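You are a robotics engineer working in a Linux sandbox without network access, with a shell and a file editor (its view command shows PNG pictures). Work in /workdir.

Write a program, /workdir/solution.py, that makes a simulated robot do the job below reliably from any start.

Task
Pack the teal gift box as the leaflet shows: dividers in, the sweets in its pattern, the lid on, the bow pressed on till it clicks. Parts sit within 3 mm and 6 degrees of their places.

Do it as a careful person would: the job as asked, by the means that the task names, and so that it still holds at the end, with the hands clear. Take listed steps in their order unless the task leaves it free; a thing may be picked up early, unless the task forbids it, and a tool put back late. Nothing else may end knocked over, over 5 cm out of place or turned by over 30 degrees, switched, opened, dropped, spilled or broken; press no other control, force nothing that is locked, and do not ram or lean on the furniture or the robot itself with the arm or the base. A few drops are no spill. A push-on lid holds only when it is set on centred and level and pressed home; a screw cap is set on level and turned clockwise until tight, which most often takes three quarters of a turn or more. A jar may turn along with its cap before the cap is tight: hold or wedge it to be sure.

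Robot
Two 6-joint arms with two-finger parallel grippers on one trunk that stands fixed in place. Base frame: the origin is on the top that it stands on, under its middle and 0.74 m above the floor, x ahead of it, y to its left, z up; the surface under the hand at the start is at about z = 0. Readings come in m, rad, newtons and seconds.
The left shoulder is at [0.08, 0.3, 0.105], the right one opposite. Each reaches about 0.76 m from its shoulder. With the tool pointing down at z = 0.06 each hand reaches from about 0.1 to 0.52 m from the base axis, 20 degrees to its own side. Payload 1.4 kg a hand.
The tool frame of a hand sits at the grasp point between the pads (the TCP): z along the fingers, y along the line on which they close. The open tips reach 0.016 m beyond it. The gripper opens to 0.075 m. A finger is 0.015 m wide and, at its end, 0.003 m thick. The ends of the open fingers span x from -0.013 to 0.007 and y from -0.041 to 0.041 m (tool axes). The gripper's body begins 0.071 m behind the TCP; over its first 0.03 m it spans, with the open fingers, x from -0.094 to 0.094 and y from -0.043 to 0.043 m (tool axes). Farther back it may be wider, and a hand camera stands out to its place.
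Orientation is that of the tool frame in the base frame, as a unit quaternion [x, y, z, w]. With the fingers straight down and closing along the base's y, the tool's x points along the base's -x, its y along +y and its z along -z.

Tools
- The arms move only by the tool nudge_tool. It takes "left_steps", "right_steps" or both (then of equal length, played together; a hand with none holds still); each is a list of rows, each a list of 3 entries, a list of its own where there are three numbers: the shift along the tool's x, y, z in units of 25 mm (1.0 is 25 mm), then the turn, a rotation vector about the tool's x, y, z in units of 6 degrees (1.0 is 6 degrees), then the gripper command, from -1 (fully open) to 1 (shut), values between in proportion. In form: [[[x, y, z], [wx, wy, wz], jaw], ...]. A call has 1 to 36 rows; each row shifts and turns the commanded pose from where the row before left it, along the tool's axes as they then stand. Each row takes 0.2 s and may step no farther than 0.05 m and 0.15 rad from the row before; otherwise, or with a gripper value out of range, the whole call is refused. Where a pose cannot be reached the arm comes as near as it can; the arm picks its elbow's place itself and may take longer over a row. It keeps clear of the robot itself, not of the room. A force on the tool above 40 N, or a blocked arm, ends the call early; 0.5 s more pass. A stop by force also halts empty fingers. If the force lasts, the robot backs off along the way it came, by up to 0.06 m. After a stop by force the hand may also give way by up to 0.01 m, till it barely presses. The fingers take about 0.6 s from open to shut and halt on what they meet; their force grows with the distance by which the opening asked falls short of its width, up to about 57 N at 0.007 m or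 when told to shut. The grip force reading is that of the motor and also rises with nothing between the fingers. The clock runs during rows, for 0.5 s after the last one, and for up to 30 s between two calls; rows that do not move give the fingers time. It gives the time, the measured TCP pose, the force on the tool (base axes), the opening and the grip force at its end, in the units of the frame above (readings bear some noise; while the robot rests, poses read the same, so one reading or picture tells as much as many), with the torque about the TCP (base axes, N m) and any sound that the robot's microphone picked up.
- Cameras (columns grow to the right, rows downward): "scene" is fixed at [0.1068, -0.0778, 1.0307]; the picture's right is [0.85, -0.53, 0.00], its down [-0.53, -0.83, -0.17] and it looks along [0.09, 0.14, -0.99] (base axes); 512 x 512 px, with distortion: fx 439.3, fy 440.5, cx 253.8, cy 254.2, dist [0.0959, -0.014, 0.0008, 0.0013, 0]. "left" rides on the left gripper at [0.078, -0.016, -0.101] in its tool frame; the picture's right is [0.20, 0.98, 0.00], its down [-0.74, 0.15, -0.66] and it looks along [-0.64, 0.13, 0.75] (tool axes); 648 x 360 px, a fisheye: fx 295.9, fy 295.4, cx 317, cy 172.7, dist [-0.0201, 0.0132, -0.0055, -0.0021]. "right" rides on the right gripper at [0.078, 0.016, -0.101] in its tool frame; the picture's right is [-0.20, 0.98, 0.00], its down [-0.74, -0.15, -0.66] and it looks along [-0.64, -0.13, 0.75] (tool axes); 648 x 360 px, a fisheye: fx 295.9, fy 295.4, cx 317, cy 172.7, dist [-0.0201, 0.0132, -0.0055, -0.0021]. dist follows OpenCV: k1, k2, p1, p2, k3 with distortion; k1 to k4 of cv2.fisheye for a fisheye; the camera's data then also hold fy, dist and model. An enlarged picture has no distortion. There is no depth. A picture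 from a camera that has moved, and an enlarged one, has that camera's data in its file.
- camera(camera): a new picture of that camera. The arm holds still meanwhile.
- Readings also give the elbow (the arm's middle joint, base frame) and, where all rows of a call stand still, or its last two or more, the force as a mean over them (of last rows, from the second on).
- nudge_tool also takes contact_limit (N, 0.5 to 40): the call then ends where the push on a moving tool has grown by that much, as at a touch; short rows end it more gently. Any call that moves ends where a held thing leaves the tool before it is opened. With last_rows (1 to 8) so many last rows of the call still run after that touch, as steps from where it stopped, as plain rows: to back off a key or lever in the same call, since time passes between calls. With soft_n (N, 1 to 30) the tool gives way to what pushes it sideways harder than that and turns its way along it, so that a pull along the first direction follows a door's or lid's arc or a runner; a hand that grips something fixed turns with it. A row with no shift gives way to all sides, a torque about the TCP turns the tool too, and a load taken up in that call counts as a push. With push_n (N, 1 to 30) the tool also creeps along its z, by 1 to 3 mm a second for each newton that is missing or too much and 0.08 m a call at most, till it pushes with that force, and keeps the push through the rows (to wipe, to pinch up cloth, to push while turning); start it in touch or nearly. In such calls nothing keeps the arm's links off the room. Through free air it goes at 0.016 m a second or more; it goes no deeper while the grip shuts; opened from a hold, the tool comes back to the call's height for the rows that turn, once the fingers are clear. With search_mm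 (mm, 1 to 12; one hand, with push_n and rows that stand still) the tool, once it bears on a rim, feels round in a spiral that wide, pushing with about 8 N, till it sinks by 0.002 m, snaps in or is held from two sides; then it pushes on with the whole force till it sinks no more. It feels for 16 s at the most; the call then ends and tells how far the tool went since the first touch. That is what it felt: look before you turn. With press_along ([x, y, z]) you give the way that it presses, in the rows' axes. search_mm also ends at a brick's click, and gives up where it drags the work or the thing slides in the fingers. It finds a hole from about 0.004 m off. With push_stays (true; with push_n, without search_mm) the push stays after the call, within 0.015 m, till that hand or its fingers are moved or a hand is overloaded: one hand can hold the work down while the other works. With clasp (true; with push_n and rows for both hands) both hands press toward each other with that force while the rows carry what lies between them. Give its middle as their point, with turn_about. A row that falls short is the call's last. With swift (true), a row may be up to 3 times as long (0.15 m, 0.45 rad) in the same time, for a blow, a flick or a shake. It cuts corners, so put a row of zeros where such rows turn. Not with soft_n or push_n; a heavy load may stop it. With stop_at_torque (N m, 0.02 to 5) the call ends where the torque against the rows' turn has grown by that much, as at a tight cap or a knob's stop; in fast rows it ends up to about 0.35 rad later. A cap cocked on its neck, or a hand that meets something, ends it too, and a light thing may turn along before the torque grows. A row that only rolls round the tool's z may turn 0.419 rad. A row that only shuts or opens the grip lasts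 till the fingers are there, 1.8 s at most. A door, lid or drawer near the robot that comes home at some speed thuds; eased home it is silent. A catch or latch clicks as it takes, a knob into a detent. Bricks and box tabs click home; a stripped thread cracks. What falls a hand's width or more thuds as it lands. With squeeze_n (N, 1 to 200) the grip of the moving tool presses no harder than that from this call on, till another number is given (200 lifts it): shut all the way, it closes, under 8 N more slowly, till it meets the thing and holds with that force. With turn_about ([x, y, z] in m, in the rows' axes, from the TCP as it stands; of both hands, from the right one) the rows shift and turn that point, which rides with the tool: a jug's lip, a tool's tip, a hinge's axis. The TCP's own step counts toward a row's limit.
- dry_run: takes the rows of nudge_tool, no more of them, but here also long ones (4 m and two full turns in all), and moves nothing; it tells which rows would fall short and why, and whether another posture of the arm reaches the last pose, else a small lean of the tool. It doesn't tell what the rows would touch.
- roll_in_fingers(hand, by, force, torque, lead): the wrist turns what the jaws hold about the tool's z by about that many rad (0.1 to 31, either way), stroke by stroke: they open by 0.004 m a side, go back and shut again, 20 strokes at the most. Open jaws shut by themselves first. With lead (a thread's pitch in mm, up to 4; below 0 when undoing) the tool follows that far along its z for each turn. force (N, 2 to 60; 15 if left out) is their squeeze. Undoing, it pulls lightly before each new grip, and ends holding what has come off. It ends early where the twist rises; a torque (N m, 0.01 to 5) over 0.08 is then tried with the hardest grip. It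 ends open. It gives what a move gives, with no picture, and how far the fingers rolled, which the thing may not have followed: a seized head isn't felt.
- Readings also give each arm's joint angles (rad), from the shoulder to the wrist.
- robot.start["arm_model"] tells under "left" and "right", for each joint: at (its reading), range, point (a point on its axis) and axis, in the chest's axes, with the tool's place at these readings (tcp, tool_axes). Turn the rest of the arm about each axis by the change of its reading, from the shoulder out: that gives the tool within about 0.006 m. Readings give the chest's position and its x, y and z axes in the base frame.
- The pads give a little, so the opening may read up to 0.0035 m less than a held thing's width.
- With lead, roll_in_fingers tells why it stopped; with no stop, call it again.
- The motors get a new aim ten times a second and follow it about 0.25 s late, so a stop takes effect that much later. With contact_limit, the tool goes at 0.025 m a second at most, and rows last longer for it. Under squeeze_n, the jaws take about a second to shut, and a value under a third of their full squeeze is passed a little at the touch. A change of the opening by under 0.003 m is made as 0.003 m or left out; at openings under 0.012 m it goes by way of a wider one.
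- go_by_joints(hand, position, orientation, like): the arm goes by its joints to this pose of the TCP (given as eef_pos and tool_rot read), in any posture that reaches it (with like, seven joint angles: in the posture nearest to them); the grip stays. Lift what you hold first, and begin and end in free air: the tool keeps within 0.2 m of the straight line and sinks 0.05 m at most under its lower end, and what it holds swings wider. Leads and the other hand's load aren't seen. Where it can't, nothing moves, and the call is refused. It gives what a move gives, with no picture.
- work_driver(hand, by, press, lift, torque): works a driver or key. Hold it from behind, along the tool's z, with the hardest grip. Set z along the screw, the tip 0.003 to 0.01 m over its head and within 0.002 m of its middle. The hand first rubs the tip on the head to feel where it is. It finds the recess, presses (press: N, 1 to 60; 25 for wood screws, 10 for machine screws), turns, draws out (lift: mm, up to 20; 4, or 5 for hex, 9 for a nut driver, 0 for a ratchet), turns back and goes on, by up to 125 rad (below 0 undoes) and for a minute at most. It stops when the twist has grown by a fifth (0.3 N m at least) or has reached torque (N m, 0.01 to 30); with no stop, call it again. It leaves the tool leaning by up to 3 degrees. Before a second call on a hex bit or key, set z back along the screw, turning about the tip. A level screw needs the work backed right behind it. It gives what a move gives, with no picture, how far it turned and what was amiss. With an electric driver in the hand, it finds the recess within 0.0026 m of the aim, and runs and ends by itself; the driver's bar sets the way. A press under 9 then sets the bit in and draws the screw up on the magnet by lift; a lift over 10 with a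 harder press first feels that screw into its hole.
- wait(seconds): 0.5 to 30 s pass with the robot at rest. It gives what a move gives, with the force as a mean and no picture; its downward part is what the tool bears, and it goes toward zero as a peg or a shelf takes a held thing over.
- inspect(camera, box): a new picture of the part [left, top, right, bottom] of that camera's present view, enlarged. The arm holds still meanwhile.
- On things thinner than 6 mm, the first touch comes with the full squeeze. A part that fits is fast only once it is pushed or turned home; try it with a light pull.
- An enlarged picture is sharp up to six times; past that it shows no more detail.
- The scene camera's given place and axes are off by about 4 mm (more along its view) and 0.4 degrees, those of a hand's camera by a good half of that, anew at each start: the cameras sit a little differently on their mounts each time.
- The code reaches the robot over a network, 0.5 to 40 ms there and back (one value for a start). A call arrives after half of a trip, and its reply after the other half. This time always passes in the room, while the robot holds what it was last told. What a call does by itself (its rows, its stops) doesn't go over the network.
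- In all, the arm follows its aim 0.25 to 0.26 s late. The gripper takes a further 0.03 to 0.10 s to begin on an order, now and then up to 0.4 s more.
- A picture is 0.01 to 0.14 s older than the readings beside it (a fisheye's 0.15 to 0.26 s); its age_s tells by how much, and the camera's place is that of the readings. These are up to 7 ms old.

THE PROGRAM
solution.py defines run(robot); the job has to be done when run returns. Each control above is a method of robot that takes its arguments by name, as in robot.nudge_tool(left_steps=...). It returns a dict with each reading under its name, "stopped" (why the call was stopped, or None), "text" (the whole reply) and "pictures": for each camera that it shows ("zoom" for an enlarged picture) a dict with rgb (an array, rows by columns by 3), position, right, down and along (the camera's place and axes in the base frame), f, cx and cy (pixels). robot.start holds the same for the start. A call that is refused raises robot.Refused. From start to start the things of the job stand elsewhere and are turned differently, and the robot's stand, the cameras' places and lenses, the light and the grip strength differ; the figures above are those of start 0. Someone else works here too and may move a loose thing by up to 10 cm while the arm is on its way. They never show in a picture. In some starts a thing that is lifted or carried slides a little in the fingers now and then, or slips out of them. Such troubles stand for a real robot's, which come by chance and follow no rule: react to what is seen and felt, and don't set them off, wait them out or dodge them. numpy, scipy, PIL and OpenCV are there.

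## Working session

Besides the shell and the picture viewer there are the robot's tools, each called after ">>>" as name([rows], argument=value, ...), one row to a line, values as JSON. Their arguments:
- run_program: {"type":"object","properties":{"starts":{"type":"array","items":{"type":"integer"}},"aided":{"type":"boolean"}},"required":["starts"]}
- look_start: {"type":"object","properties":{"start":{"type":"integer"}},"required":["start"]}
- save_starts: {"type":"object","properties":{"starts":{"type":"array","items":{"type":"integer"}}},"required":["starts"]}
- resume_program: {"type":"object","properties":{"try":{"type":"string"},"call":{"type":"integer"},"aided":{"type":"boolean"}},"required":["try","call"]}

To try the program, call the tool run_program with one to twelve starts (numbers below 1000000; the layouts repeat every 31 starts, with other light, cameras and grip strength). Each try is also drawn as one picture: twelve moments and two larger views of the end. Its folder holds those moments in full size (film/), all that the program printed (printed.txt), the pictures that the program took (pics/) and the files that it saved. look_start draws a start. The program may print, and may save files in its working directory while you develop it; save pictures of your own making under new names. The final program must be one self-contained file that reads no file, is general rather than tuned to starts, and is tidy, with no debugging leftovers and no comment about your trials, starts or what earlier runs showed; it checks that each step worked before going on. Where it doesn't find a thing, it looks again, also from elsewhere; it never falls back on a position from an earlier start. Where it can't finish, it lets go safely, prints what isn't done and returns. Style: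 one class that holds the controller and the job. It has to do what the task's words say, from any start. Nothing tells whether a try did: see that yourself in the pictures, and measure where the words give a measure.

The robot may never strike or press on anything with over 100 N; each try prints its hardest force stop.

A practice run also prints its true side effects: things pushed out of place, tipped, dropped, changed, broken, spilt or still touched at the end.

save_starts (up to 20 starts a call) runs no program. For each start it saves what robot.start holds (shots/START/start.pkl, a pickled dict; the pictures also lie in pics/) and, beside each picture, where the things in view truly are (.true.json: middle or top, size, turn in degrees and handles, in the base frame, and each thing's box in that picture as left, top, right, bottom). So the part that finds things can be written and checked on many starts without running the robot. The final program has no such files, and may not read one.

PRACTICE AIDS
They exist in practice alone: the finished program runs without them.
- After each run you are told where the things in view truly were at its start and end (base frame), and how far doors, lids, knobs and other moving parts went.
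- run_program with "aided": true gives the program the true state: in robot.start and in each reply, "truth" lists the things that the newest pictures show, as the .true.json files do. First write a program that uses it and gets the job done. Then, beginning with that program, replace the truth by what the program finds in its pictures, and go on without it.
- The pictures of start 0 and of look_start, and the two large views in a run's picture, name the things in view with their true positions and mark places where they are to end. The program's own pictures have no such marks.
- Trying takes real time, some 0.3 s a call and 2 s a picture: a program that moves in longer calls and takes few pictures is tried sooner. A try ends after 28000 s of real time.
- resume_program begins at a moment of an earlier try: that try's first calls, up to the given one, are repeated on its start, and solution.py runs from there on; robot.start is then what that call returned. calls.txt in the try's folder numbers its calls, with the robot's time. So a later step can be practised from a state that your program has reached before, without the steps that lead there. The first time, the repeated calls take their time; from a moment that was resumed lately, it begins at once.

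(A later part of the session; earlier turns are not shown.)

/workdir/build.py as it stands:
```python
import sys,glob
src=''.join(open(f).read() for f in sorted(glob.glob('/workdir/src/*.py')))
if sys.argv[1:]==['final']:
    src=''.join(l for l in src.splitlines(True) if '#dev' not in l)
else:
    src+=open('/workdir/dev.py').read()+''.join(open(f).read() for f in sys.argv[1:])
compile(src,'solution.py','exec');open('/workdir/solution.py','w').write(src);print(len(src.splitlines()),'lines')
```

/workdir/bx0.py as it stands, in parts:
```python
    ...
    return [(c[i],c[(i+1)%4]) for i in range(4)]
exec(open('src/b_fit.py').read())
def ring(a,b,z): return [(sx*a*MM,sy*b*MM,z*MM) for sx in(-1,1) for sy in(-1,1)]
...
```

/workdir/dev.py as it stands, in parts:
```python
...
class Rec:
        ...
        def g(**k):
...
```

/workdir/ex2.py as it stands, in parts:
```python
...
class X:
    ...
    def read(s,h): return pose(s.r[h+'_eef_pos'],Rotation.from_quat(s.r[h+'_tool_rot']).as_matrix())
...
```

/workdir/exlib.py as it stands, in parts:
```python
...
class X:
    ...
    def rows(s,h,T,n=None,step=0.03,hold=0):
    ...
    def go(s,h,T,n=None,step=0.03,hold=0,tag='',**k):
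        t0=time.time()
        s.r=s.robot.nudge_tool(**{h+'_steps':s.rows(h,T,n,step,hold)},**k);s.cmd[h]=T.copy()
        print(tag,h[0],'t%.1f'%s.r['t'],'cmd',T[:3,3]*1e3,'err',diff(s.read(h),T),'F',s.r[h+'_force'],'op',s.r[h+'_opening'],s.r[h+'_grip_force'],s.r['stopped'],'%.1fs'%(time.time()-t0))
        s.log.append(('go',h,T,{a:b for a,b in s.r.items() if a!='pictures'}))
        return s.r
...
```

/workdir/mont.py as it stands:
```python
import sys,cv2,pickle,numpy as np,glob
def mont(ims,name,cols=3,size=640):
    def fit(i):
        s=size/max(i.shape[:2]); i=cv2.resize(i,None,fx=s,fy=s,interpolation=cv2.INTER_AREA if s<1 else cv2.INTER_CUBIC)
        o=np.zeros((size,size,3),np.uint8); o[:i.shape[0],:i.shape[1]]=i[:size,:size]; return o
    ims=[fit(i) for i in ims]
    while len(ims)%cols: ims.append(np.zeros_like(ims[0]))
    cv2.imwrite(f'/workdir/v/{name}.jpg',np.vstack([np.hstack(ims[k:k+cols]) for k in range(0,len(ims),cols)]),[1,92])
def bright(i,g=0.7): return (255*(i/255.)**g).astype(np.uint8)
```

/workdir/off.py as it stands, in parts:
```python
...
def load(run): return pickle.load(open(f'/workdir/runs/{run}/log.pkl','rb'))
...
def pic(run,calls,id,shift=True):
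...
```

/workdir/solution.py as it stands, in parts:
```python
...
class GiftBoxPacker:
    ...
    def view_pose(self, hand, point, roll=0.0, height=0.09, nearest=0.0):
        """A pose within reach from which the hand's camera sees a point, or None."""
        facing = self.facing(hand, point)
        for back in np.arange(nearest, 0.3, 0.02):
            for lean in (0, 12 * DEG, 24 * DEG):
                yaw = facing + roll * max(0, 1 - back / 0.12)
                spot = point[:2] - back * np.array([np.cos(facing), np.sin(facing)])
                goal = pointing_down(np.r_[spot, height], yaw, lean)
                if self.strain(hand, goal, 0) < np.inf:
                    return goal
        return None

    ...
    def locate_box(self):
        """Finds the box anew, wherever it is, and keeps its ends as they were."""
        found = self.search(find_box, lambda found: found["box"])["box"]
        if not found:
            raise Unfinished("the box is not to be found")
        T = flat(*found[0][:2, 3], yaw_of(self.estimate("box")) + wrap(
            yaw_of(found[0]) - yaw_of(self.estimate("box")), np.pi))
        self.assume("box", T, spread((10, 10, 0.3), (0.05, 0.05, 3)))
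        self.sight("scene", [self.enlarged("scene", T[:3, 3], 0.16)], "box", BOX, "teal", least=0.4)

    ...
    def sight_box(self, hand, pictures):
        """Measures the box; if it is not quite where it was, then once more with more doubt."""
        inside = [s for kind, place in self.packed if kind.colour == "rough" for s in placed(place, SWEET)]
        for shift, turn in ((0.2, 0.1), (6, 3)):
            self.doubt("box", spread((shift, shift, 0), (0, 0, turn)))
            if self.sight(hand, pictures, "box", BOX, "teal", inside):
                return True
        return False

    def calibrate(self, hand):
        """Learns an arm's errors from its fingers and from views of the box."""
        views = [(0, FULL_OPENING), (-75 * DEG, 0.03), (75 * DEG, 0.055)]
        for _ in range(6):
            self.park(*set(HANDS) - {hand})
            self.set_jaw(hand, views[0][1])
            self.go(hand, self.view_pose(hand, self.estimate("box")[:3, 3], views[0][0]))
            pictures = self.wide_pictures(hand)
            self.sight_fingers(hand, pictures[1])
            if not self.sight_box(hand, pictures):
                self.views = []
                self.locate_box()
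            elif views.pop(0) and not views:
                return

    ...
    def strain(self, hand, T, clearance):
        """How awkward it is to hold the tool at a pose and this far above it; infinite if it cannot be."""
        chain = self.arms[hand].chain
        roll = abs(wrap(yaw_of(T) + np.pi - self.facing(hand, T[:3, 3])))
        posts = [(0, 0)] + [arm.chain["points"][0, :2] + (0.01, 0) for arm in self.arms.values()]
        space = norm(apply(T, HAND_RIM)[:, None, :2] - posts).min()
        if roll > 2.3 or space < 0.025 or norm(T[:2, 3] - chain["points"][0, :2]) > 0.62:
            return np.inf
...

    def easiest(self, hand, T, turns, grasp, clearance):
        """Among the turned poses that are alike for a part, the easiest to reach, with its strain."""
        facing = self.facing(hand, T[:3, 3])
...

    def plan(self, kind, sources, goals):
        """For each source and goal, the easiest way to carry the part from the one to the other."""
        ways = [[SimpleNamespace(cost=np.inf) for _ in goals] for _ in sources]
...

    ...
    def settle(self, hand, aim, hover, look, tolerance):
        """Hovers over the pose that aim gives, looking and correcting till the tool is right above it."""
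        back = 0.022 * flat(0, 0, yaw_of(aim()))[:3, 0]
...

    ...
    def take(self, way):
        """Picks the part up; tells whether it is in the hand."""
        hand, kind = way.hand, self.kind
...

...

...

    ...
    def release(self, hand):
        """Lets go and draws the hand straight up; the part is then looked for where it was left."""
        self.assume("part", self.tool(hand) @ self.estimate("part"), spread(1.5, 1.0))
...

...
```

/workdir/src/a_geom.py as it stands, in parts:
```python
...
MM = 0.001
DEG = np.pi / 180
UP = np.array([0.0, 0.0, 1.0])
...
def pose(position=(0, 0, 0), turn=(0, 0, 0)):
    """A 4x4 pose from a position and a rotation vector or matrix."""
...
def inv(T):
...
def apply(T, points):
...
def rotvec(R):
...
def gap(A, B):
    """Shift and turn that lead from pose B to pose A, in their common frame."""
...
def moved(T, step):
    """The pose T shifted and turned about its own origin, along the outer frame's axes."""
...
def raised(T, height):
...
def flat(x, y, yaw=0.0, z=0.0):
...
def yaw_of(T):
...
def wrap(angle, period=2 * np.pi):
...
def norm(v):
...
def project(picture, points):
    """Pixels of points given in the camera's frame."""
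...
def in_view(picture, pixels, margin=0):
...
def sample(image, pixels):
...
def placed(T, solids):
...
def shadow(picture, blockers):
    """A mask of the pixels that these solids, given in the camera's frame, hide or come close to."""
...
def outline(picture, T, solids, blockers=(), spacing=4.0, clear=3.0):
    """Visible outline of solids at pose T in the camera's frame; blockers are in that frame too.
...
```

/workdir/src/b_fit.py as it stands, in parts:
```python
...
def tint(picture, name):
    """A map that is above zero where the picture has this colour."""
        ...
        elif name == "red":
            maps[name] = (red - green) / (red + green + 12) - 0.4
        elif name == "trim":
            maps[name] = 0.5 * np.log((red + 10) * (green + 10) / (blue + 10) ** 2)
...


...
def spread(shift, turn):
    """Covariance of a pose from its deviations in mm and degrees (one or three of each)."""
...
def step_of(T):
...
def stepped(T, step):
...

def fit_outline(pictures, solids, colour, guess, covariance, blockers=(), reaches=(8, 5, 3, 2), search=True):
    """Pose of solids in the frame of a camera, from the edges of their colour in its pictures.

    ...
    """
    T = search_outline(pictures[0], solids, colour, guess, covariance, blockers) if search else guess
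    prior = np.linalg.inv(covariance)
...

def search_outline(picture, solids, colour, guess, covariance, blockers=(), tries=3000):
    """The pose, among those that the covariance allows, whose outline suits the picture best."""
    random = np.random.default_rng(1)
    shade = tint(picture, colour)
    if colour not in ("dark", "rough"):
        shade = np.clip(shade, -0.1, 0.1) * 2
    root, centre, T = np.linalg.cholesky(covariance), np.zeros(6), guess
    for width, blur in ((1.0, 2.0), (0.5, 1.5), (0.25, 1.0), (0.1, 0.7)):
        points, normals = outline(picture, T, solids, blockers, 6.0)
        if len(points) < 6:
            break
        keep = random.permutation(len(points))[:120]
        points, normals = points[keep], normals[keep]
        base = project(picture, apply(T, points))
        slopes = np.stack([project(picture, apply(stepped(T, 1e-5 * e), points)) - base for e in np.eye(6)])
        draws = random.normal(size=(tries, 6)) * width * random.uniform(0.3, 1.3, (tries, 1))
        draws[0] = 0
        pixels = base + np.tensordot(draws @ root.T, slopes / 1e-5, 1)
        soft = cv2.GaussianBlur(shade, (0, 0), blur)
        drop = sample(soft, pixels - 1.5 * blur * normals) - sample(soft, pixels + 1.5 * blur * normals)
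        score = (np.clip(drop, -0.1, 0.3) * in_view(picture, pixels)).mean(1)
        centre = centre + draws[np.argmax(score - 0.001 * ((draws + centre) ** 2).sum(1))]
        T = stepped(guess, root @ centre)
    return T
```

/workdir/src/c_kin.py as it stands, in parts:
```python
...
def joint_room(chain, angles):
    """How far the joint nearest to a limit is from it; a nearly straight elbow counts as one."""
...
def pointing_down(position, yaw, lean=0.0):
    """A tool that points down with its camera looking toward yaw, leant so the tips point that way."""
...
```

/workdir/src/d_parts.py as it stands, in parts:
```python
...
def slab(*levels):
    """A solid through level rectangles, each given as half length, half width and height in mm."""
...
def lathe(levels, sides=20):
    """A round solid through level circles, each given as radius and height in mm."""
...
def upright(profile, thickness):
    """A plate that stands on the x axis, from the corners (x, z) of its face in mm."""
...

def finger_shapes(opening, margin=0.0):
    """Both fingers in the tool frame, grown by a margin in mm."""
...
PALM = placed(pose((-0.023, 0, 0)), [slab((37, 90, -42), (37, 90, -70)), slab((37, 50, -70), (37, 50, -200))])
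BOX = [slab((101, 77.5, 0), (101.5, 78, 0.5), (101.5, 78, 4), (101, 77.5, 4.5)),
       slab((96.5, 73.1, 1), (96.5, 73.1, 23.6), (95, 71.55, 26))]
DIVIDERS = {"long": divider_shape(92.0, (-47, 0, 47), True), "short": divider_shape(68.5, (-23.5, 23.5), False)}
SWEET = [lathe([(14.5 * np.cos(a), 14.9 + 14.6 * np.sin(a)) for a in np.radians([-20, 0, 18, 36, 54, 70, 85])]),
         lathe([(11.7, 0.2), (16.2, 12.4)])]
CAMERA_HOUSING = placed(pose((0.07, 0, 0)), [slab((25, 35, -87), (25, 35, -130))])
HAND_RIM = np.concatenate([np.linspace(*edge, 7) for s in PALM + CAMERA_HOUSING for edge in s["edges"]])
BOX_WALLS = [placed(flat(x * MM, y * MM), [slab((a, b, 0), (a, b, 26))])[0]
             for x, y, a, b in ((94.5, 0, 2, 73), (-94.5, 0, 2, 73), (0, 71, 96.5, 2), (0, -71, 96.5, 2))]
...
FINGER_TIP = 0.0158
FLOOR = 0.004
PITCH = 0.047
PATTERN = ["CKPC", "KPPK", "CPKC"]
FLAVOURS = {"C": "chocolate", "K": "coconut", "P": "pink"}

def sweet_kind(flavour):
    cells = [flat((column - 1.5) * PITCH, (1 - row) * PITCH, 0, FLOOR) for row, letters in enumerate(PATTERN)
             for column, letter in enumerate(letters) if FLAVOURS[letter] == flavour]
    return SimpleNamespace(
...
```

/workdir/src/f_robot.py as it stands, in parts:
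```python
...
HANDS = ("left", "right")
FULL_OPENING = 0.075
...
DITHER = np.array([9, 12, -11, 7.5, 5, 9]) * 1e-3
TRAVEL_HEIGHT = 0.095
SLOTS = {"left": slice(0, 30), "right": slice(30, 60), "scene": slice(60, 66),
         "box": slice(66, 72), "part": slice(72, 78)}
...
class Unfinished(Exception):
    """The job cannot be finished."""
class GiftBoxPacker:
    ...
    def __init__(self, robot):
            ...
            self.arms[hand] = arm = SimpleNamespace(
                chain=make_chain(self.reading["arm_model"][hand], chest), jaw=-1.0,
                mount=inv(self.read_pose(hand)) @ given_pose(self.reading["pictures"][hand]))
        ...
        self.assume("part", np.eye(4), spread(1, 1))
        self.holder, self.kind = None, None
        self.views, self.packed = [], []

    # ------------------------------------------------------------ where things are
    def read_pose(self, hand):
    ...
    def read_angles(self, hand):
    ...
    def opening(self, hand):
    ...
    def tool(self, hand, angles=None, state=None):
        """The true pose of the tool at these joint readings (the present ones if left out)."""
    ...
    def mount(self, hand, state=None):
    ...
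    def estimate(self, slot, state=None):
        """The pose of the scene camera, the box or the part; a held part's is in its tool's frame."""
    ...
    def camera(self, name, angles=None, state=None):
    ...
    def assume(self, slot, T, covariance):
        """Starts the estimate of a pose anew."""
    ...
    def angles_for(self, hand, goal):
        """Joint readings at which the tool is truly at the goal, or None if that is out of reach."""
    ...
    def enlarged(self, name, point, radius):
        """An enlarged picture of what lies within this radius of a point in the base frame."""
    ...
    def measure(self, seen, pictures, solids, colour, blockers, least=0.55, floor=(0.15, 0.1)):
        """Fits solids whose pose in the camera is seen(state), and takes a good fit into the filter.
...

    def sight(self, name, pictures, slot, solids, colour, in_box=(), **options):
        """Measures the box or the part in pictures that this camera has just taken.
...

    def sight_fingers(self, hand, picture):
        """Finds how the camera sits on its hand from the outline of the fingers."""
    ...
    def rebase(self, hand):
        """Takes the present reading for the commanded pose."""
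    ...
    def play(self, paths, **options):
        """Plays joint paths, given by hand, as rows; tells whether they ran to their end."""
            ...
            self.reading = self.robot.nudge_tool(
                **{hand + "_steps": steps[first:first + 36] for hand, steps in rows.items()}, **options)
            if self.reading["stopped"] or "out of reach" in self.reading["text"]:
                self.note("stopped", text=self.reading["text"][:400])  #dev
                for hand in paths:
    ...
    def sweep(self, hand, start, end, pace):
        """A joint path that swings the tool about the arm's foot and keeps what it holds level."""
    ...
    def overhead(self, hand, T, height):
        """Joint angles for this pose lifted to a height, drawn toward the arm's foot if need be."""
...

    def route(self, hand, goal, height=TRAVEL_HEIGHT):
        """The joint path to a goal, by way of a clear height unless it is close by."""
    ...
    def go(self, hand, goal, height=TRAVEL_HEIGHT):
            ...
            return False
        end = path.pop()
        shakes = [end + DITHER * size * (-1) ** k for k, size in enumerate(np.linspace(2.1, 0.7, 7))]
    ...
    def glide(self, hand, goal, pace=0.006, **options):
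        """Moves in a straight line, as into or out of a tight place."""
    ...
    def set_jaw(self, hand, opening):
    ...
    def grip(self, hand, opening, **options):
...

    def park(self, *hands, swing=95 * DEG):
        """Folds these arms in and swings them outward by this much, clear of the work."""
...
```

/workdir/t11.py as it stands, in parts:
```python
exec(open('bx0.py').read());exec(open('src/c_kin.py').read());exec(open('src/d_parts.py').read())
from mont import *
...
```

```bash
cd /workdir
cat > t22.py <<'E'
exec(open('off.py').read())
for run in ('015_start31','015_start38'):
    calls,notes,st=load(run)
    print(run,[(n,(k['box'][:2,3]*1e3).round(1).tolist(),round(yaw_of(k['box'])/DEG,1)) for n,t,k in notes if t=='fit' and k['colour']=='teal'][:9])
    print((st[:60].reshape(10,6)*1e3),st[60:66]*1e3)
E
python t22.py; grep -h "fit gold" runs/01[34]*/log.txt | awk '{print $1,$7,$11,$12,$13,$14,$15,$16,$17,$18,$19,$20,$21,$22,$23,$24}' | head -12
```

```text
015_start31 [(10, [145.5, 68.5], np.float64(81.0)), (14, [155.4, 58.1], np.float64(81.4)), (17, [153.6, 64.2], np.float64(81.4)), (21, [152.9, 64.1], np.float64(81.4)), (27, [151.5, 63.7], np.float64(81.3)), (30, [154.1, 64.6], np.float64(81.2)), (34, [155.0, 64.7], np.float64(81.2)), (37, [156.5, 65.1], np.float64(81.0)), (41, [156.6, 65.1], np.float64(81.0))]
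[[ 21.6  13.1   1.2  -8.2  31.7   5.7]
 [  0.   -4.    1.2  18.6  96.9   0.2]
 [ -0.3  -0.5  -0.3   1.2 -11.8   0. ]
 [ -0.   -0.    0.   -0.    0.    0. ]
 [ -3.    0.9   1.5   9.   -5.    1. ]
 [-21.1   9.9   0.6  49.8  30.7 -65.2]
 [  0.    8.2   3.   63.3  88.4   1.8]
 [  0.3   0.2   0.5  -2.1   1.3   0. ]
 [  0.5  -0.7   0.6  -5.   11.4  -0.9]
 [ -0.1   0.2   7.2   6.3   1.5  -1.8]] [-4.5 -4.2 -6.4  0.2 15.   0.7]
015_start38 [(9, [220.5, 122.5], np.float64(78.0)), (14, [229.6, 118.3], np.float64(77.4)), (17, [228.3, 123.6], np.float64(77.5)), (21, [227.4, 122.9], np.float64(77.4)), (27, [225.1, 123.4], np.float64(77.3)), (30, [225.0, 123.3], np.float64(77.4)), (34, [225.0, 123.1], np.float64(77.4)), (37, [224.3, 123.3], np.float64(77.4)), (41, [223.1, 123.8], np.float64(77.5))]
[[  1.2  -3.1   7.3  15.5  12.7 -14.1]
 [  0.   11.2   7.8  83.5  92.7  -0.1]
 [  0.2  -0.1   0.    1.8  -5.9   0. ]
 [  0.    0.    0.    0.   -0.    0. ]
 [  0.2   1.4  -2.    5.3  -1.7   2.8]
 [-32.4   4.2  14.4  55.4 -32.   -6.2]
 [  0.    4.9   8.1  16.9  -9.3   0.9]
 [  0.1  -0.1   0.2   0.6   2.4   0. ]
 [ -0.2  -0.9   0.4  -1.5   8.2   0.8]
 [ -0.4   0.5   2.2   6.7  -2.3  -2.7]] [-5.3  2.7 -4.7  3.9  3.6 -3.3]
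86 0.76 [ 0.9 -0. -0.4] [ 0.4 -0. 0.5] sd [6.5 5.8 2.5]  
88 0.78 [-0.1 0.1 0.1] [-0.1 -0. 0. ] sd [0.8 0.7 1.3]   
95 0.95 [-0.2 -0. 0.7] [-0.3 -0.4 0. ] sd [2.1 0.3 2.1]   
98 0.94 [-0.2 -0. 0.6] [ 0.1 -0.3 -0. ] sd [0.7 0.2 1.3]  
104 0.67 [-0.3 0.5 -0.4] [ 0.4 0.2 -0.3] sd [2.5 3.1 1.6]   
107 0.57 [-2.6 1.5 0.1] [1. 0.1 1.2] sd [6.4 5.5 1.9]    
109 0.78 [ 0.4 -0.1 -0.3] [-0.2 0.2 0.1] sd [0.8 0.8 1.3]   
111 0.76 [ 0.1 0.2 -0.1] [-0.1 0.2 -0. ] sd [0.7 0.7 1.2]  
118 0.93 [-0.4 0. -0.1] [-0.3 -0.3 0. ] sd [2.1 0.3 2.1]   
121 0.91 [-0.1 0. 0.3] [ 0.1 -0. 0. ] sd [0.9 0.2 1.3]  
124 0.91 [-0.1 0. 0.2] [ 0.1 -0. 0. ] sd [0.8 0.2 1.2]  
127 0.91 [-0. -0. 0.1] [ 0. -0. 0.] sd [0.8 0.2 1.2]   
```

```bash
cd /workdir && cp -r src src_old && python - <<'E'
s=open('src/b_fit.py').read()
old=s[s.index('def search_outline'):]
new='''def search_outline(picture, solids, colour, guess, covariance, blockers=(), tries=3000):
    """The score and pose, among those that the covariance allows, whose outline suits the picture best."""
    random = np.random.default_rng(1)
    shade, inward = tint(picture, colour), 1.5
    if colour == "trim":
        shade, inward = 4 * shade, 0
    elif colour not in ("dark", "rough"):
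        shade = np.clip(shade, -0.1, 0.1) * 2
    root, centre, T, score = np.linalg.cholesky(covariance), np.zeros(6), guess, np.zeros(1)
    for width, blur in ((1.0, 2.0), (0.5, 1.5), (0.25, 1.0), (0.1, 0.7)):
        points, normals = outline(picture, T, solids, blockers, 6.0)
        if len(points) < 6:
            break
        keep = random.permutation(len(points))[:120]
        points, normals = points[keep], normals[keep]
        base = project(picture, apply(T, points))
        slopes = np.stack([project(picture, apply(stepped(T, 1e-5 * e), points)) - base for e in np.eye(6)])
        draws = random.normal(size=(tries, 6)) * width * random.uniform(0.3, 1.3, (tries, 1))
        draws[0] = 0
        pixels = base + np.tensordot(draws @ root.T, slopes / 1e-5, 1)
        soft = cv2.GaussianBlur(shade, (0, 0), blur)
        drop = sample(soft, pixels - inward * blur * normals) - sample(soft, pixels + (1.5 if inward else 4) * blur * normals)
        score = (np.clip(drop, -0.1, 0.3) * in_view(picture, pixels)).mean(1)
        score -= 0.001 * ((draws + centre) ** 2).sum(1)
        centre = centre + draws[np.argmax(score)]
        T = stepped(guess, root @ centre)
    return score.max(), T
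'''
s=s.replace(old,new)
s=s.replace("reaches=(8, 5, 3, 2), search=True):","reaches=(8, 5, 3, 2)):").replace("covariance, blockers) if search else guess","covariance, blockers)[1]")
s=s.replace('''            maps[name] = (red - green) / (red + green + 12) - 0.4
''','''            maps[name] = (red - np.maximum(green, blue)) / (red + green + 12) - 0.36
''')
open('src/b_fit.py','w').write(s)

s=open('src/d_parts.py').read()
s=s.replace('''def finger_shapes(''','''def loop_ring(count, width, profile):
    """Ribbon loops in a ring, from the corners (radius, height) of a loop's side view in mm."""
    return [placed(flat(0, 0, 2 * np.pi * k / count), [upright(profile, width)])[0] for k in range(count)]


def wire_frame(half_length, half_width, height):
    """The four thin lines of a level rectangle, given in mm."""
    return [placed(flat(x * MM, y * MM), [slab((a, b, height - 0.15), (a, b, height + 0.15))])[0] for side in (-1, 1)
            for x, y, a, b in ((side * half_length, 0, 0.15, half_width), (0, side * half_width, half_length, 0.15))]


def finger_shapes(''')
old=s[s.index('SWEET = '):s.index('CAMERA_HOUSING =')]
s=s.replace(old,'''SWEET = [lathe([(14.7 * np.cos(a), 14.2 + 14.9 * np.sin(a)) for a in np.radians([-20, 0, 18, 36, 54, 70, 85])]),
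         lathe([(13.0, 0.0), (16.8, 10.3)])]
STUD = [lathe([(9, 38.1), (9, 52), (7.55, 54.2)], 12)]
LID_LINES = wire_frame(100.2, 76.85, 37.3) + wire_frame(100.15, 76.65, 2.0)
BOW = (loop_ring(8, 10.0, [(4, 3.7), (19.1, 7), (20.2, 7.2), (21.4, 8.2), (22.2, 9.8), (22.5, 11.5), (22.1, 13),
                           (21.3, 13.8), (20.1, 13.7)])
       + loop_ring(6, 8.5, [(3, 13.4), (16.3, 22.7), (16.9, 23.6), (16.8, 25.2), (16.2, 27.2), (15.1, 29),
                            (13.9, 30.2), (12.9, 30.3), (12.3, 29.4)])
       + [lathe([(12.2, 0), (12.2, 2), (9, 13)])])
''')
s=s.replace("FLOOR = 0.004","FLOOR = 0.005\nFLANGE = 0.0045\nLID_TOP = 0.038")
s=s[:s.index('\n\ndef sweet_kind')]
open('src/d_parts.py','w').write(s)

s=open('src/e_find.py').read()
s=s[:s.index('STEPS = ')]+'''# ---------------------------------------------------------------- the leaflet's steps

def part_kind(name, finder, places, **traits):
    """How a kind of part is found, seen, held and set down. Lengths among the traits are in mm.

    marks: solids that a hand's camera fits, with their colour and whether they need a close-up;
    turns: how many turned poses are alike where it is taken and where it is put; spins: the yaws at
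    which the fingers may take it; grasp: x and z of the fingertips; opening, parting: of the fingers
    before and after; entry: the straight way down to its place; radius: what a turn's error acts on.
    """
    usual = {"spins": (0,), "squeeze": 200, "radius": 0, "press": 0, "travel": 95, "yaw_step": None,
             "found_within": spread((5, 5, 0.5), 0.1), "slides_within": spread((1.5, 0.3, 1.5), 1)}
    return SimpleNamespace(name=name, finder=finder, places=places, shape=traits["marks"][0][0], **{**usual, **traits})


def divider_kind(name, half, offset, places):
    return part_kind(name, find_dividers, places, marks=[(DIVIDERS[name], "gold", False)], turns=(2, 2),
                     grasp=(-offset, 7), width=3, opening=24, parting=16, top=18, entry=27, radius=half,
                     found_within=spread((6, 5, 0.4), (0.3, 0.3, 2)),
                     slides_within=spread((2, 0.3, 2), (0.7, 2, 0.5)))


def sweet_kind(flavour):
    cells = [flat((column - 1.5) * PITCH, (1 - row) * PITCH, 0, FLOOR) for row, letters in enumerate(PATTERN)
             for column, letter in enumerate(letters) if FLAVOURS[letter] == flavour]
    return part_kind(flavour, find_sweets, cells, marks=[(SWEET, "rough", True)], turns=(12, 4),
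                     grasp=(0, 11), width=28, opening=48, parting=36, squeeze=3, top=29.5, entry=26)


STEPS = [
    divider_kind("long", 92, 35, [flat(0, side * PITCH / 2, 0, FLOOR) for side in (-1, 1)]),
    divider_kind("short", 68, 9, [flat(k * PITCH, 0, np.pi / 2, FLOOR) for k in (0, -1, 1)]),
    sweet_kind("chocolate"), sweet_kind("coconut"), sweet_kind("pink"),
    part_kind("lid", find_lid, [flat(0, 0, 0, FLANGE)], marks=[(STUD, "gold", True), (LID_LINES, "trim", False)],
              turns=(2, 2), spins=range(15, 180, 30), yaw_step=5, grasp=(0, 41), width=17.4, opening=40, parting=34,
              top=54, entry=33, radius=100, press=10, travel=115, slides_within=spread((1.5, 1.5, 1.5), 1.5)),
    part_kind("bow", find_bow, [flat(0, 0, 0, FLANGE + LID_TOP)], marks=[(BOW, "red", True)],
              turns=(2, 12), spins=range(0, 180, 45), yaw_step=15, grasp=(0, 4), width=36, opening=64, parting=60,
              top=30, entry=24, press=32, travel=105, slides_within=spread((1.5, 1, 1.5), 2))]
'''
open('src/e_find.py','w').write(s)

s=open('src/f_robot.py').read()
s=s.replace("TRAVEL_HEIGHT = 0.095\n","ASIDE = {\"left\": [(95, 0.13), (135, 0.26)], \"right\": [(95, 0.12), (105, 0.125), (60, 0.13)]}\n")
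s=s.replace('''ASIDE = {"left": [(95, 0.13), (135, 0.26)], "right": [(95, 0.12), (105, 0.125), (60, 0.13)]}''','''ASIDE = {"left": [(95, 0.13), (135, 0.26), (95, 0.13)], "right": [(95, 0.12), (105, 0.125), (60, 0.13)]}''')
s=s.replace("chest), jaw=-1.0,","chest), jaw=-1.0, aside=False,")
s=s.replace('''        self.holder, self.kind = None, None
        self.views, self.packed = [], []
''','''        self.kind, self.holder, self.origin, self.clicked = STEPS[0], None, None, False
        self.views, self.looks, self.packed, self.failures, self.vacated = [], 0, [], [], []
''')
s=s.replace('''steps in rows.items()}, **options)
''','''steps in rows.items()}, **options)
            self.clicked |= "click" in self.reading["text"].lower()
''')
old=s[s.index('    def route('):s.index('        end = path.pop()')]
s=s.replace(old,'''    def folded(self, hand, swing, radius):
        """The pose of a tool at this radius from its arm's foot, swung outward by so many degrees."""
        foot = self.arms[hand].chain["points"][0]
        yaw = np.sign(foot[1]) * swing * DEG
        return pointing_down((foot[0] + radius * np.cos(yaw), foot[1] + radius * np.sin(yaw), 0.11), yaw)

    def route(self, hand, goal, aside=False):
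        """The joint path to a goal, by way of a clear height unless it is close by.

        An arm swings aside and back folded in, which keeps it within the table's bounds.
        """
        arm, end = self.arms[hand], self.angles_for(hand, goal)
        if end is None:
            return None
        here = self.tool(hand, arm.aim)
        step = gap(goal, here)
        stops = [arm.aim, end]
        if norm(step[:2]) > 0.05 or norm(step[3:]) > 0.3:
            between = [here, self.folded(hand, 20, 0.13), goal] if aside != arm.aside else [here, goal]
            stops[1:1] = [self.overhead(hand, T, self.kind.travel * MM) for T in between]
        arm.aside = aside
        return [angles for a, b in zip(stops, stops[1:]) if np.abs(a - b).max() > 1e-3
                for angles in self.sweep(hand, a, b, 0.024)] + [end]

    def go(self, hand, goal):
        """Moves to a goal and shakes the joints, ever less, so that they rest free of friction."""
        path = None if goal is None else self.route(hand, goal)
        if path is None:
            return False
''')
old=s[s.index('    def park('):]
s=s.replace(old,'''    def press(self, hand, force, **options):
        """Pushes straight down with this force."""
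        down = self.read_pose(hand)[:3, :3].T @ -UP
        self.play({hand: [self.arms[hand].aim] * 14}, push_n=force, press_along=down.tolist(), **options)
        self.note("press", text=self.reading["text"][:900])  #dev
        self.rebase(hand)

    def park(self, *hands, stance=0):
        """Takes these arms clear of the work: an empty one aside, a laden one back over its source."""
        paths = {}
        for hand in hands:
            laden = hand == self.holder
            goal = raised(self.tool(hand, self.origin), 0.05) if laden else self.folded(hand, *ASIDE[hand][stance])
            if norm(gap(goal, self.tool(hand))[:3]) > 0.025:
                paths[hand] = self.route(hand, goal, not laden) or [self.arms[hand].aim]
        if paths:
            self.play(paths)
''')
old=s[s.index('    def sight(self'):s.index('    def sight_fingers')]
s=s.replace(old,'''    def in_camera(self, name, slot, angles=None, state=None):
        """The pose of the box or the part in a camera's frame."""
        if slot == "part" and self.holder == name:
            return inv(self.mount(name, state)) @ self.estimate(slot, state)
        return inv(self.camera(name, angles, state)) @ self.estimate(slot, state)

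    def sight(self, name, pictures, slot, solids, colour, in_box=(), **options):
        """Measures the box or the part in pictures that this camera has just taken.

        Solids that stand in the box, given in its frame, are known to hide what is behind them.
        """
        angles = self.read_angles(name) if name in HANDS else None
        blockers = self.blockers(name) + placed(self.in_camera(name, "box"), in_box)
        if slot == "box" and self.holder == name:
            blockers += placed(self.in_camera(name, "part"), self.kind.shape)
        return self.measure(lambda state: self.in_camera(name, slot, angles, state),
                            pictures, solids, colour, blockers, **options)

''')
open('src/f_robot.py','w').write(s)
E
cat > src/g_job.py <<'E'

    # ------------------------------------------------------------ finding things

    def view_pose(self, hand, point, roll=0.0, height=0.09, nearest=0.0):
        """A pose within reach from which the hand's camera sees a point, or None."""
        facing = self.facing(hand, point)
        for back in np.arange(nearest, 0.3, 0.02):
            for lean in (0, 12 * DEG, 24 * DEG):
                yaw = facing + roll * max(0, 1 - back / 0.12)
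                spot = point[:2] - back * np.array([np.cos(facing), np.sin(facing)])
                goal = pointing_down(np.r_[spot, height], yaw, lean)
                if self.strain(hand, goal, 0) < np.inf:
                    return goal
        return None

    def add_view(self, name, pictures):
        """Keeps pictures for the finders, masked where the robot is in the way or the view is flat."""
        for picture in pictures:
            picture["hidden"] = shadow(picture, self.blockers(name))
        if name != "scene" or not self.views or self.views[-1].name != "scene":
            self.views.append(SimpleNamespace(name=name, pictures=[], gone=[]))
        self.views[-1].pictures += pictures
        self.views[-1].finds = {}

    def view_from_above(self, stance):
        """Takes enlarged pictures of the whole table, with the arms swung aside."""
        self.park(*HANDS, stance=stance)
        lens = self.robot.start["pictures"]["scene"]
        table = np.stack(np.meshgrid(np.linspace(0.08, 0.52, 12), np.linspace(-0.52, 0.58, 28), 0), -1)
        pixels = project(lens, apply(inv(self.camera("scene")), table.reshape(-1, 3)))
        size = int(0.36 * lens["rgb"].shape[0])
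        corners = itertools.product(np.linspace(0, lens["rgb"].shape[0] - size, 3).astype(int), repeat=2)
        self.add_view("scene", [self.picture("scene", np.r_[corner, np.add(corner, size)].tolist()) for corner in corners
                                if (np.abs(pixels - corner - size / 2).max(1) < 0.42 * size).any()])

    def view_from_hand(self, hand):
        """Takes pictures of the table with a free hand's camera, from several places."""
        if hand == self.holder:
            return
        self.park(*set(HANDS) - {hand})
        self.set_jaw(hand, FULL_OPENING)
        foot = self.arms[hand].chain["points"][0]
        for radius, facing, yaw in ((0.15, 15, 40), (0.3, 10, 45), (0.3, 0, 0), (0.34, -30, -20),
                                    (0.34, -55, -55), (0.19, -45, -45), (0.17, 0, 0)):
            facing, yaw = np.sign(foot[1]) * DEG * np.array([facing, yaw])
            spot = foot[:2] + radius * np.array([np.cos(facing), np.sin(facing)])
            if self.go(hand, pointing_down(np.r_[spot, 0.135], yaw)):
                self.add_view(hand, [self.picture(hand)])

    def forget_views(self):
        self.views, self.looks = [], 0

    def finds(self, finder, name):
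        """What the present views show of this name, less what has been taken since."""
        found = []
        for view in self.views:
            if finder not in view.finds:
                for picture in view.pictures * (view.name == "scene"):
                    picture["camera"] = self.camera("scene")
                view.finds[finder] = finder(view.pictures)
            for T in view.finds[finder][name]:
                if all(norm(gap(T, other)[:2]) > 0.018 for other in found + view.gone):
                    found.append(T)
        return found

    def search(self, finder, name, count=1, wanted=lambda T: True):
        """Finds things of a name, in ever more thorough looks over the table till there are that many."""
        looks = [(self.view_from_above, 1), (self.view_from_above, 2)] + [(self.view_from_hand, h) for h in HANDS]
        while True:
            found = list(filter(wanted, self.finds(finder, name)))
            self.note("search", name=name, looks=self.looks, found=np.array([T[:2, 3] * 1e3 for T in found]).round().tolist())  #dev
            if len(found) >= count or self.looks == len(looks):
                return found
            look, argument = looks[self.looks]
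            look(argument)
            self.looks += 1

    def loose_parts(self, count):
        """Where parts of the present kind lie that are not yet packed."""
        def unpacked(T):
            x, y, _ = apply(inv(self.estimate("box")), T[:3, 3])
            if self.kind.shape is not SWEET:
                return abs(x) > 0.1 or abs(y) > 0.077
            return all(norm(place[:2, 3] - (x, y)) > 0.025 for kind, place in self.packed if kind.shape is SWEET)

        return self.search(self.kind.finder, self.kind.name, count, unpacked)

    def locate_box(self):
        """Finds the box anew, wherever it is, and keeps its ends as they were."""
        self.forget_views()
        found = self.search(find_box, "box")
        if not found:
            raise Unfinished("the box is not to be found")
        yaw = yaw_of(self.estimate("box"))
        T = flat(*found[0][:2, 3], yaw + wrap(yaw_of(found[0]) - yaw, np.pi))
        self.assume("box", T, spread((10, 10, 0.3), (0.05, 0.05, 3)))
        self.sight("scene", [self.enlarged("scene", T[:3, 3], 0.16)], "box", BOX, "teal", least=0.4)

    # ------------------------------------------------------------ close looks

    def wide_picture(self, hand):
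        return self.picture(hand, [144, 0, 504, 360])

    def contents(self):
        """The solids that stand in the box, in its frame."""
        return [s for kind, place in self.packed for s in placed(place, kind.shape)]

    def sight_box(self, hand, wide):
        """Measures the box; if it is not quite where it was, then once more with more doubt."""
        pictures = [self.picture(hand), wide]
        sweets = [s for kind, place in self.packed if kind.shape is SWEET for s in placed(place, SWEET)]
        for shift, turn in ((0.2, 0.1), (6, 3)):
            self.doubt("box", spread((shift, shift, 0), (0, 0, turn)))
            if self.sight(hand, pictures, "box", BOX, "teal", sweets):
                return True
        return False

    def part_pose(self):
        return self.estimate("part") if self.holder is None else self.tool(self.holder) @ self.estimate("part")

    def sight_part(self, hand, wide=None, any_yaw=False):
        """Measures the part by each of its marks; the last mark decides whether it was seen."""
        for solids, colour, close in self.kind.marks:
            middle = apply(self.part_pose(), np.concatenate([s["corners"] for s in solids]).mean(0))
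            picture = self.enlarged(hand, middle, 0.07) if close else wide or self.wide_picture(hand)
            if any_yaw and self.kind.yaw_step and solids is self.kind.marks[-1][0]:
                self.find_yaw(hand, picture, solids, colour)
            seen = self.sight(hand, [picture], "part", solids, colour, BOX_WALLS + self.contents(), least=0.45)
        return seen

    def find_yaw(self, hand, picture, solids, colour):
        """Tries every yaw of the part, and starts its estimate anew from the best."""
        step, guess = self.kind.yaw_step, self.in_camera(hand, "part")
        doubt = self.covariance[SLOTS["part"], SLOTS["part"]] + spread(1.5, (0.3, 0.3, step / 2))
        doubt[:2, :2] = np.eye(2) * doubt[0, 0] * (1 if len(self.kind.marks) == 1 else 0.2)
        _, best = max((search_outline(picture, solids, colour, guess @ flat(0, 0, yaw * DEG), doubt,
                                      self.blockers(hand), 1000) for yaw in range(0, 180, step)), key=lambda pair: pair[0])
        T = self.camera(hand) @ best
        self.assume("part", flat(*T[:2, 3], yaw_of(T), self.estimate("part")[2, 3]), spread((2, 2, 0.5), (0.1, 0.1, 2)))

    def calibrate(self, hand):
        """Learns an arm's errors from its fingers and from views of the box."""
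        views = [(0, FULL_OPENING), (-75 * DEG, 0.03), (75 * DEG, 0.055)]
        for _ in range(6):
            self.park(*set(HANDS) - {hand})
            self.set_jaw(hand, views[0][1])
            self.go(hand, self.view_pose(hand, self.estimate("box")[:3, 3], views[0][0]))
            wide = self.wide_picture(hand)
            self.sight_fingers(hand, wide)
            if not self.sight_box(hand, wide):
                self.locate_box()
            elif views.pop(0) and not views:
                return

    # ------------------------------------------------------------ planning

    def strain(self, hand, T, clearance=0.04):
        """How awkward it is to hold the tool at a pose and this far above it; infinite if it cannot be."""
        chain = self.arms[hand].chain
        roll = abs(wrap(yaw_of(T) + np.pi - self.facing(hand, T[:3, 3])))
        posts = [(0, 0)] + [arm.chain["points"][0, :2] + (0.01, 0) for arm in self.arms.values()]
        space = norm(apply(T, HAND_RIM)[:, None, :2] - posts).min()
        if roll > 2.3 or space < 0.015 or norm(T[:2, 3] - chain["points"][0, :2]) > 0.62:
            return np.inf
        room = min(joint_room(chain, self.angles_for(hand, raised(T, h))) for h in {0, clearance})
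        return np.inf if room < 0.06 else 6 * max(0, 0.25 - room) + 0.1 * roll + 30 * max(0, 0.065 - space)

    def easiest(self, hand, T, turns, grasp):
        """Among the turned poses that are alike for a part, the easiest to reach, with its strain."""
        facing = self.facing(hand, T[:3, 3]) + np.pi
        options = sorted((T @ flat(0, 0, 2 * np.pi * k / turns) for k in range(turns)),
                         key=lambda option: abs(wrap(yaw_of(option @ grasp) - facing)))
        return min(((self.strain(hand, option @ grasp) + self.setbacks(hand, option @ grasp), option)
                    for option in options[:3]), key=lambda pair: pair[0])

    def setbacks(self, hand, T):
        """The cost of a tool pose near which tries have failed; the more alike, the higher."""
        steps = [(other == hand, gap(T, tried)) for other, tried in self.failures]
        return sum(1 + same * (1 + 2 * (norm(step[3:]) < 0.1)) for same, step in steps if norm(step[:2]) < 0.02)

    def ways(self, sources, goals):
        """For each source and goal, the easiest way to carry the part from the one to the other."""
        kind = self.kind
        ways = [[SimpleNamespace(cost=np.inf) for _ in goals] for _ in sources]
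        for lean, hand, spin in itertools.product(np.radians([0, 10, 19, 27]), HANDS, kind.spins):
            if max(way.cost for row in ways for way in row) < 1.5 * lean:
                break
            tips = pointing_down((kind.grasp[0] * MM, 0, kind.grasp[1] * MM), spin * DEG, lean)
            grasp = tips @ pose((0, 0, -FINGER_TIP))
            picks = [self.easiest(hand, T, kind.turns[0], grasp) for T in sources]
            puts = [self.easiest(hand, T, kind.turns[1], grasp) for T in goals]
            for (i, pick), (j, put) in itertools.product(enumerate(picks), enumerate(puts)):
                cost = pick[0] + put[0] + 1.5 * lean + 2 * norm(gap(pick[1], put[1])[3:]) * (kind.name == "lid")
                if cost < ways[i][j].cost:
                    ways[i][j] = SimpleNamespace(cost=cost, hand=hand, grasp=grasp, source=pick[1], goal=put[1], index=j)
        return ways

    def choose(self, sources, places):
        """The way to the first place that can be served, with the parts shared out best; None if none can."""
        ways = self.ways(sources, [self.estimate("box") @ place for place in places])
        costs = np.minimum([[way.cost for way in row] for row in ways], 100)
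        pairs = [(j, i) for i, j in zip(*optimize.linear_sum_assignment(costs)) if costs[i, j] < 100]
        return ways[min(pairs)[1]][min(pairs)[0]] if pairs else None

    # ------------------------------------------------------------ taking and placing

    def settle(self, hand, aim, hover, look, tolerance):
        """Hovers over the pose that aim gives, looking and correcting till the tool is right above it."""
        for attempt in range(6):
            if not (self.go(hand, raised(aim(), hover * MM)) and look()):
                return False
            miss = gap(raised(aim(), hover * MM), self.tool(hand))
            error = norm(miss[:2]) / MM + self.kind.radius * norm(miss[3:]) + 0.2 * abs(miss[2]) / MM
            self.note("settle", miss=np.r_[miss[:3] * 1e3, miss[3:] / DEG], error=error)  #dev
            if error < tolerance * (1 + 0.2 * attempt):
                return True
        return False

    def stand_off(self, hand, T, back, up):
        """Moves to a look at where the tool is to go, from behind and above as far as there is room."""
        for shift in (back, back / 2, 0):
            goal = moved(T, shift * flat(0, 0, yaw_of(T))[:3, 0] + up * UP)
            if self.strain(hand, goal, 0) < (np.inf if shift == 0 else 1.2):
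                return self.go(hand, goal)
        return self.go(hand, raised(T, 0.04))

    def spot(self, way):
        """Looks from a distance whether the part is where it was found, and how it lies."""
        self.park(*set(HANDS) - {way.hand})
        self.assume("part", way.source, self.kind.found_within)
        self.set_jaw(way.hand, FULL_OPENING)
        return self.stand_off(way.hand, way.source @ way.grasp, 0.04, 0.045) and self.sight_part(way.hand, any_yaw=True)

    def holds(self, hand):
        return max(0.3, self.kind.width - 5) < self.opening(hand) / MM < self.kind.width + 10

    def take(self, way):
        """Picks the part up; tells whether it is in the hand."""
        hand, kind = way.hand, self.kind
        self.park(*set(HANDS) - {hand})
        self.assume("part", way.source, kind.found_within / 2)
        self.set_jaw(hand, kind.opening * MM)

        def aim():
            return self.estimate("part") @ way.grasp

        if not self.settle(hand, aim, kind.top - kind.grasp[1] + 9, lambda: self.sight_part(hand), 1.8):
            return False
        if self.glide(hand, aim()):
            self.note("down", miss=gap(aim(), self.tool(hand))[:3] * 1e3, part=self.estimate("part"), F=self.reading[hand + "_force"])  #dev
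            self.grip(hand, 0, squeeze_n=kind.squeeze)
            held = inv(self.tool(hand)) @ self.estimate("part")
            turn = pose(turn=(0, rotvec(held @ way.grasp)[1], 0)) @ inv(way.grasp)
            middle = apply(held, (0, 0, kind.grasp[1] * MM)) * (1, 0, 1)
            self.assume("part", pose(middle, turn[:3, :3]) @ pose((0, 0, -kind.grasp[1] * MM)), kind.slides_within / 9)
            self.holder, self.origin = hand, self.arms[hand].aim
            self.note("grip", opening=self.opening(hand) * 1e3, F=self.reading[hand + "_grip_force"], held=self.estimate("part") @ way.grasp)  #dev
            if self.holds(hand) and self.rise(hand) and self.holds(hand):
                return True
        self.release(hand)
        return False

    def rise(self, hand):
        return self.glide(hand, raised(self.tool(hand, self.arms[hand].aim), 0.03))

    def release(self, hand):
        """Lets go and draws the hand straight up; the part is then looked for where it was left."""
        self.assume("part", self.part_pose(), spread(1.5, (0.3, 1, 1)))
        self.holder = None
        self.grip(hand, self.kind.parting * MM, squeeze_n=200)
        self.rise(hand)

    def put_back(self):
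        """Sets what a hand still holds down where it was taken from, and lets go."""
        hand = self.holder
        if hand and self.holds(hand):
            self.go(hand, raised(self.tool(hand, self.origin), 0.03))
            self.glide(hand, self.tool(hand, self.origin))
        if hand:
            self.release(hand)

    def sight_held(self, hand, wide):
        """Measures how the part sits in the fingers, allowing ever more for a slide."""
        for allowance in (0.3, 12):
            self.doubt("part", allowance * self.kind.slides_within)
            if self.holds(hand) and self.sight_part(hand, wide):
                return True
        return False

    def put(self, hand, place):
        """Sets the held part down at a place that is given in the box's frame; tells whether it did."""
        kind, sighted = self.kind, SimpleNamespace(box=True)

        def aim():
            return self.estimate("box") @ place @ inv(self.estimate("part"))

        def look():
            wide = self.wide_picture(hand)
            sighted.box = self.sight_box(hand, wide)
            return sighted.box and self.sight_held(hand, wide)

        for _ in range(3):
            place = inv(self.estimate("box")) @ self.easiest(
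                hand, self.estimate("box") @ place, kind.turns[1], inv(self.estimate("part")))[1]
            if (self.stand_off(hand, aim(), 0.02, (kind.entry + 12) * MM) and look()
                    and self.settle(hand, aim, kind.entry, look, 1.0)):
                break
            self.failures.append((hand, aim()))
            if not self.holds(hand):
                return False
            if not sighted.box:
                self.locate_box()
        else:
            return False
        self.note("held", held=self.estimate("part"), opening=self.opening(hand) * 1e3)  #dev
        self.clicked = False
        self.glide(hand, raised(aim(), -0.5 * MM), 0.004)
        self.note("down", miss=gap(aim(), self.tool(hand))[:3] * 1e3, F=self.reading[hand + "_force"])  #dev
        if kind.press:
            self.press(hand, kind.press, **({"search_mm": 4} if kind.name == "bow" else {}))
            self.note("pressed", miss=gap(aim(), self.tool(hand))[:3] * 1e3, F=self.reading[hand + "_force"], clicked=self.clicked)  #dev
        self.release(hand)
        return True

    def check(self, hand, place):
        """Looks at the part that was just set down: None if it is not seen, else whether it sits well."""
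        self.set_jaw(hand, FULL_OPENING if self.kind.name == "bow" else 0.06)
        self.go(hand, self.tool(hand))
        wide = self.wide_picture(hand)
        if self.kind.shape is SWEET:
            self.assume("part", flat(*self.estimate("part")[:2, 3], 0, FLOOR), spread((2, 2, 0.3), 0.1))
        if not (self.sight_box(hand, wide) and self.sight_part(hand, wide)):
            return None
        miss = step_of(inv(self.estimate("box") @ place) @ self.estimate("part"))
        tilt = np.arccos(min(1.0, self.estimate("part")[2, 2]))
        self.note("check", miss=miss[:3] * 1e3, tilt=tilt / DEG)  #dev
        return norm(miss[:2]) < 2.2 * MM and abs(miss[2]) + self.kind.radius * MM * tilt < 3.0 * MM

    def fetch(self, sources, places):
        """Picks up one of the parts; gives the hand and the index of its place, or None if that fails."""
        way = self.choose(sources, places) if sources else None
        if way is None:
            return None
        found, index = way.source, way.index
        self.note("plan", kind=self.kind.name, hand=way.hand, cost=way.cost, grasp=way.grasp, source=way.source, index=index)  #dev
        if self.spot(way):
            way = self.choose([self.estimate("part")], [places[index]]) or way
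            if self.take(way):
                for view in self.views:
                    view.gone.append(found)
                return way.hand, index
        self.failures.append((way.hand, way.source @ way.grasp))
        return None

    def pack_all(self, kind):
        """Brings a part of this kind to each of its places."""
        self.kind, self.failures = kind, []
        places, astray = list(kind.places), []
        for _ in range(2 * len(places) + 4):
            fetched = self.fetch(astray or self.loose_parts(len(places)), places)
            astray = []
            if fetched and self.put(fetched[0], places[fetched[1]]):
                hand, index = fetched
                sits = self.check(hand, places[index])
                if sits is not False:
                    self.packed.append((kind, inv(self.estimate("box")) @ self.estimate("part")))
                    places.pop(index)
                    if not places:
                        return
                    continue
                astray = [self.estimate("part")]
            else:
                self.note("failed", fetched=fetched)  #dev
                self.put_back()
                self.forget_views()
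        raise Unfinished(f"{len(places)} of the {kind.name} parts could not be placed")

    def pack(self):
        self.locate_box()
        for hand in HANDS[::-1]:
            self.calibrate(hand)
        for kind in STEPS:
            self.pack_all(kind)
        self.park(*HANDS)
E
cat > e9.py <<'E'

def experiment(p):
    p.locate_box()
    for hand in HANDS[::-1]: p.calibrate(hand)
    for kind in STEPS[-2:]: p.pack_all(kind)
    p.park(*HANDS)
E
python build.py e9.py && cat > t23.py <<'E'
exec(open('off.py').read())
import time
for run in ('015_start31','015_start38'):
    calls,notes,_=load(run)
    for what,K,c in (('lid',STEPS[-2],{'015_start31':(405,128,91.5),'015_start38':(434,62,82)}),('bow',STEPS[-1],{'015_start31':(418.4,338.5,31.8),'015_start38':(391.5,250.8,12.4)})):
        V=[dict(pic(run,calls,k['id']),camera=k['camera'],tool=k['tool']) for n,t,k in notes if t=='view' and k['what']==what]
        for p in [p for p in V if 300<p['f']<500][:4]:
            x,y,a=c[run];g=inv(p['camera'])@flat(x*MM+(.001 if what=='lid' else .006),y*MM,0.)
            B=placed(inv(p['camera'])@p['tool'],finger_shapes(.075,1.5)+PALM);S,col,_=K.marks[-1];t=time.time()
            R=[search_outline(p,S,col,g@flat(0,0,yaw*DEG),spread((2,2,1.5) if what=='lid' else(5,5,1.5),(.3,.3,K.yaw_step/2)),B,1000) for yaw in range(0,180,K.yaw_step)]
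            R=sorted([(round(float(s),3),round(float(yaw_of(p['camera']@T)/DEG%180),1),T) for s,T in R],key=lambda r:-r[0])
            f=fit_outline([p],S,col,R[0][2],spread(2,2),B)
            print(what,a,[r[:2] for r in R[:5]],round(time.time()-t,1),round(f['share'],2),(p['camera']@f['pose'])[:3,3]*1e3)
E
python t23.py
```

```text
1483 lines
lid 91.5 [(0.269, 91.6), (0.262, 91.6), (0.248, 91.5), (0.236, 91.6), (0.193, 91.7)] 1.5 0.94 [405.3 127.1  -2.1]
lid 91.5 [(0.241, 91.5), (0.232, 91.4), (0.222, 91.6), (0.219, 91.4), (0.197, 91.6)] 1.7 0.96 [405.  127.9  -0.6]
lid 91.5 [(0.176, 91.4), (0.176, 91.4), (0.175, 91.4), (0.175, 91.3), (0.021, 78.8)] 1.5 0.93 [405.1 128.1  -0.7]
lid 91.5 [(0.187, 91.5), (0.179, 91.5), (0.174, 91.5), (0.121, 91.6), (0.121, 91.5)] 1.7 0.85 [404.8 128.4  -0.7]
bow 31.8 [(0.233, 31.6), (0.206, 121.4), (0.179, 166.6), (0.173, 76.3), (0.153, 92.9)] 0.4 0.93 [418.7 338.7  -3.5]
bow 31.8 [(0.252, 32.0), (0.251, 32.0), (0.22, 32.4), (0.197, 121.8), (0.187, 77.2)] 0.6 0.86 [418.1 338.5  -1.5]
bow 31.8 [(0.236, 31.9), (0.204, 31.8), (0.182, 166.4), (0.181, 166.8), (0.18, 121.7)] 0.6 0.86 [419.7 338.6  -2.5]
bow 31.8 [(0.225, 31.6), (0.217, 32.2), (0.185, 31.9), (0.182, 121.6), (0.168, 76.7)] 0.5 0.83 [418.1 338.   -2.2]
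lid 82 [(0.266, 82.1), (0.252, 82.0), (0.249, 81.9), (0.243, 82.2), (0.208, 82.2)] 1.5 0.93 [434.3  61.    2.3]
lid 82 [(0.262, 82.3), (0.26, 82.2), (0.248, 82.4), (0.246, 82.1), (0.206, 81.8)] 1.5 0.96 [434.7  61.9   0.4]
lid 82 [(0.206, 82.1), (0.205, 82.1), (0.191, 81.9), (0.19, 82.0), (0.188, 82.2)] 1.5 0.76 [434.5  62.    0.8]
lid 82 [(0.2, 81.8), (0.199, 81.7), (0.194, 81.7), (0.189, 81.8), (0.027, 89.8)] 1.5 0.75 [433.5  62.1   0.3]
bow 12.4 [(0.261, 12.9), (0.261, 12.7), (0.242, 12.8), (0.209, 102.6), (0.206, 102.5)] 0.5 0.92 [392.2 250.   -0.2]
bow 12.4 [(0.235, 12.3), (0.222, 11.9), (0.185, 57.7), (0.184, 147.5), (0.182, 102.3)] 0.5 0.83 [392.6 251.8   1.8]
bow 12.4 [(0.248, 12.2), (0.248, 12.3), (0.195, 146.9), (0.19, 101.9), (0.185, 57.1)] 0.5 0.88 [391.7 249.9   0.6]
bow 12.4 [(0.239, 12.5), (0.232, 12.5), (0.231, 12.7), (0.19, 102.3), (0.177, 57.6)] 0.5 0.84 [391.4 251.5   1.5]
```

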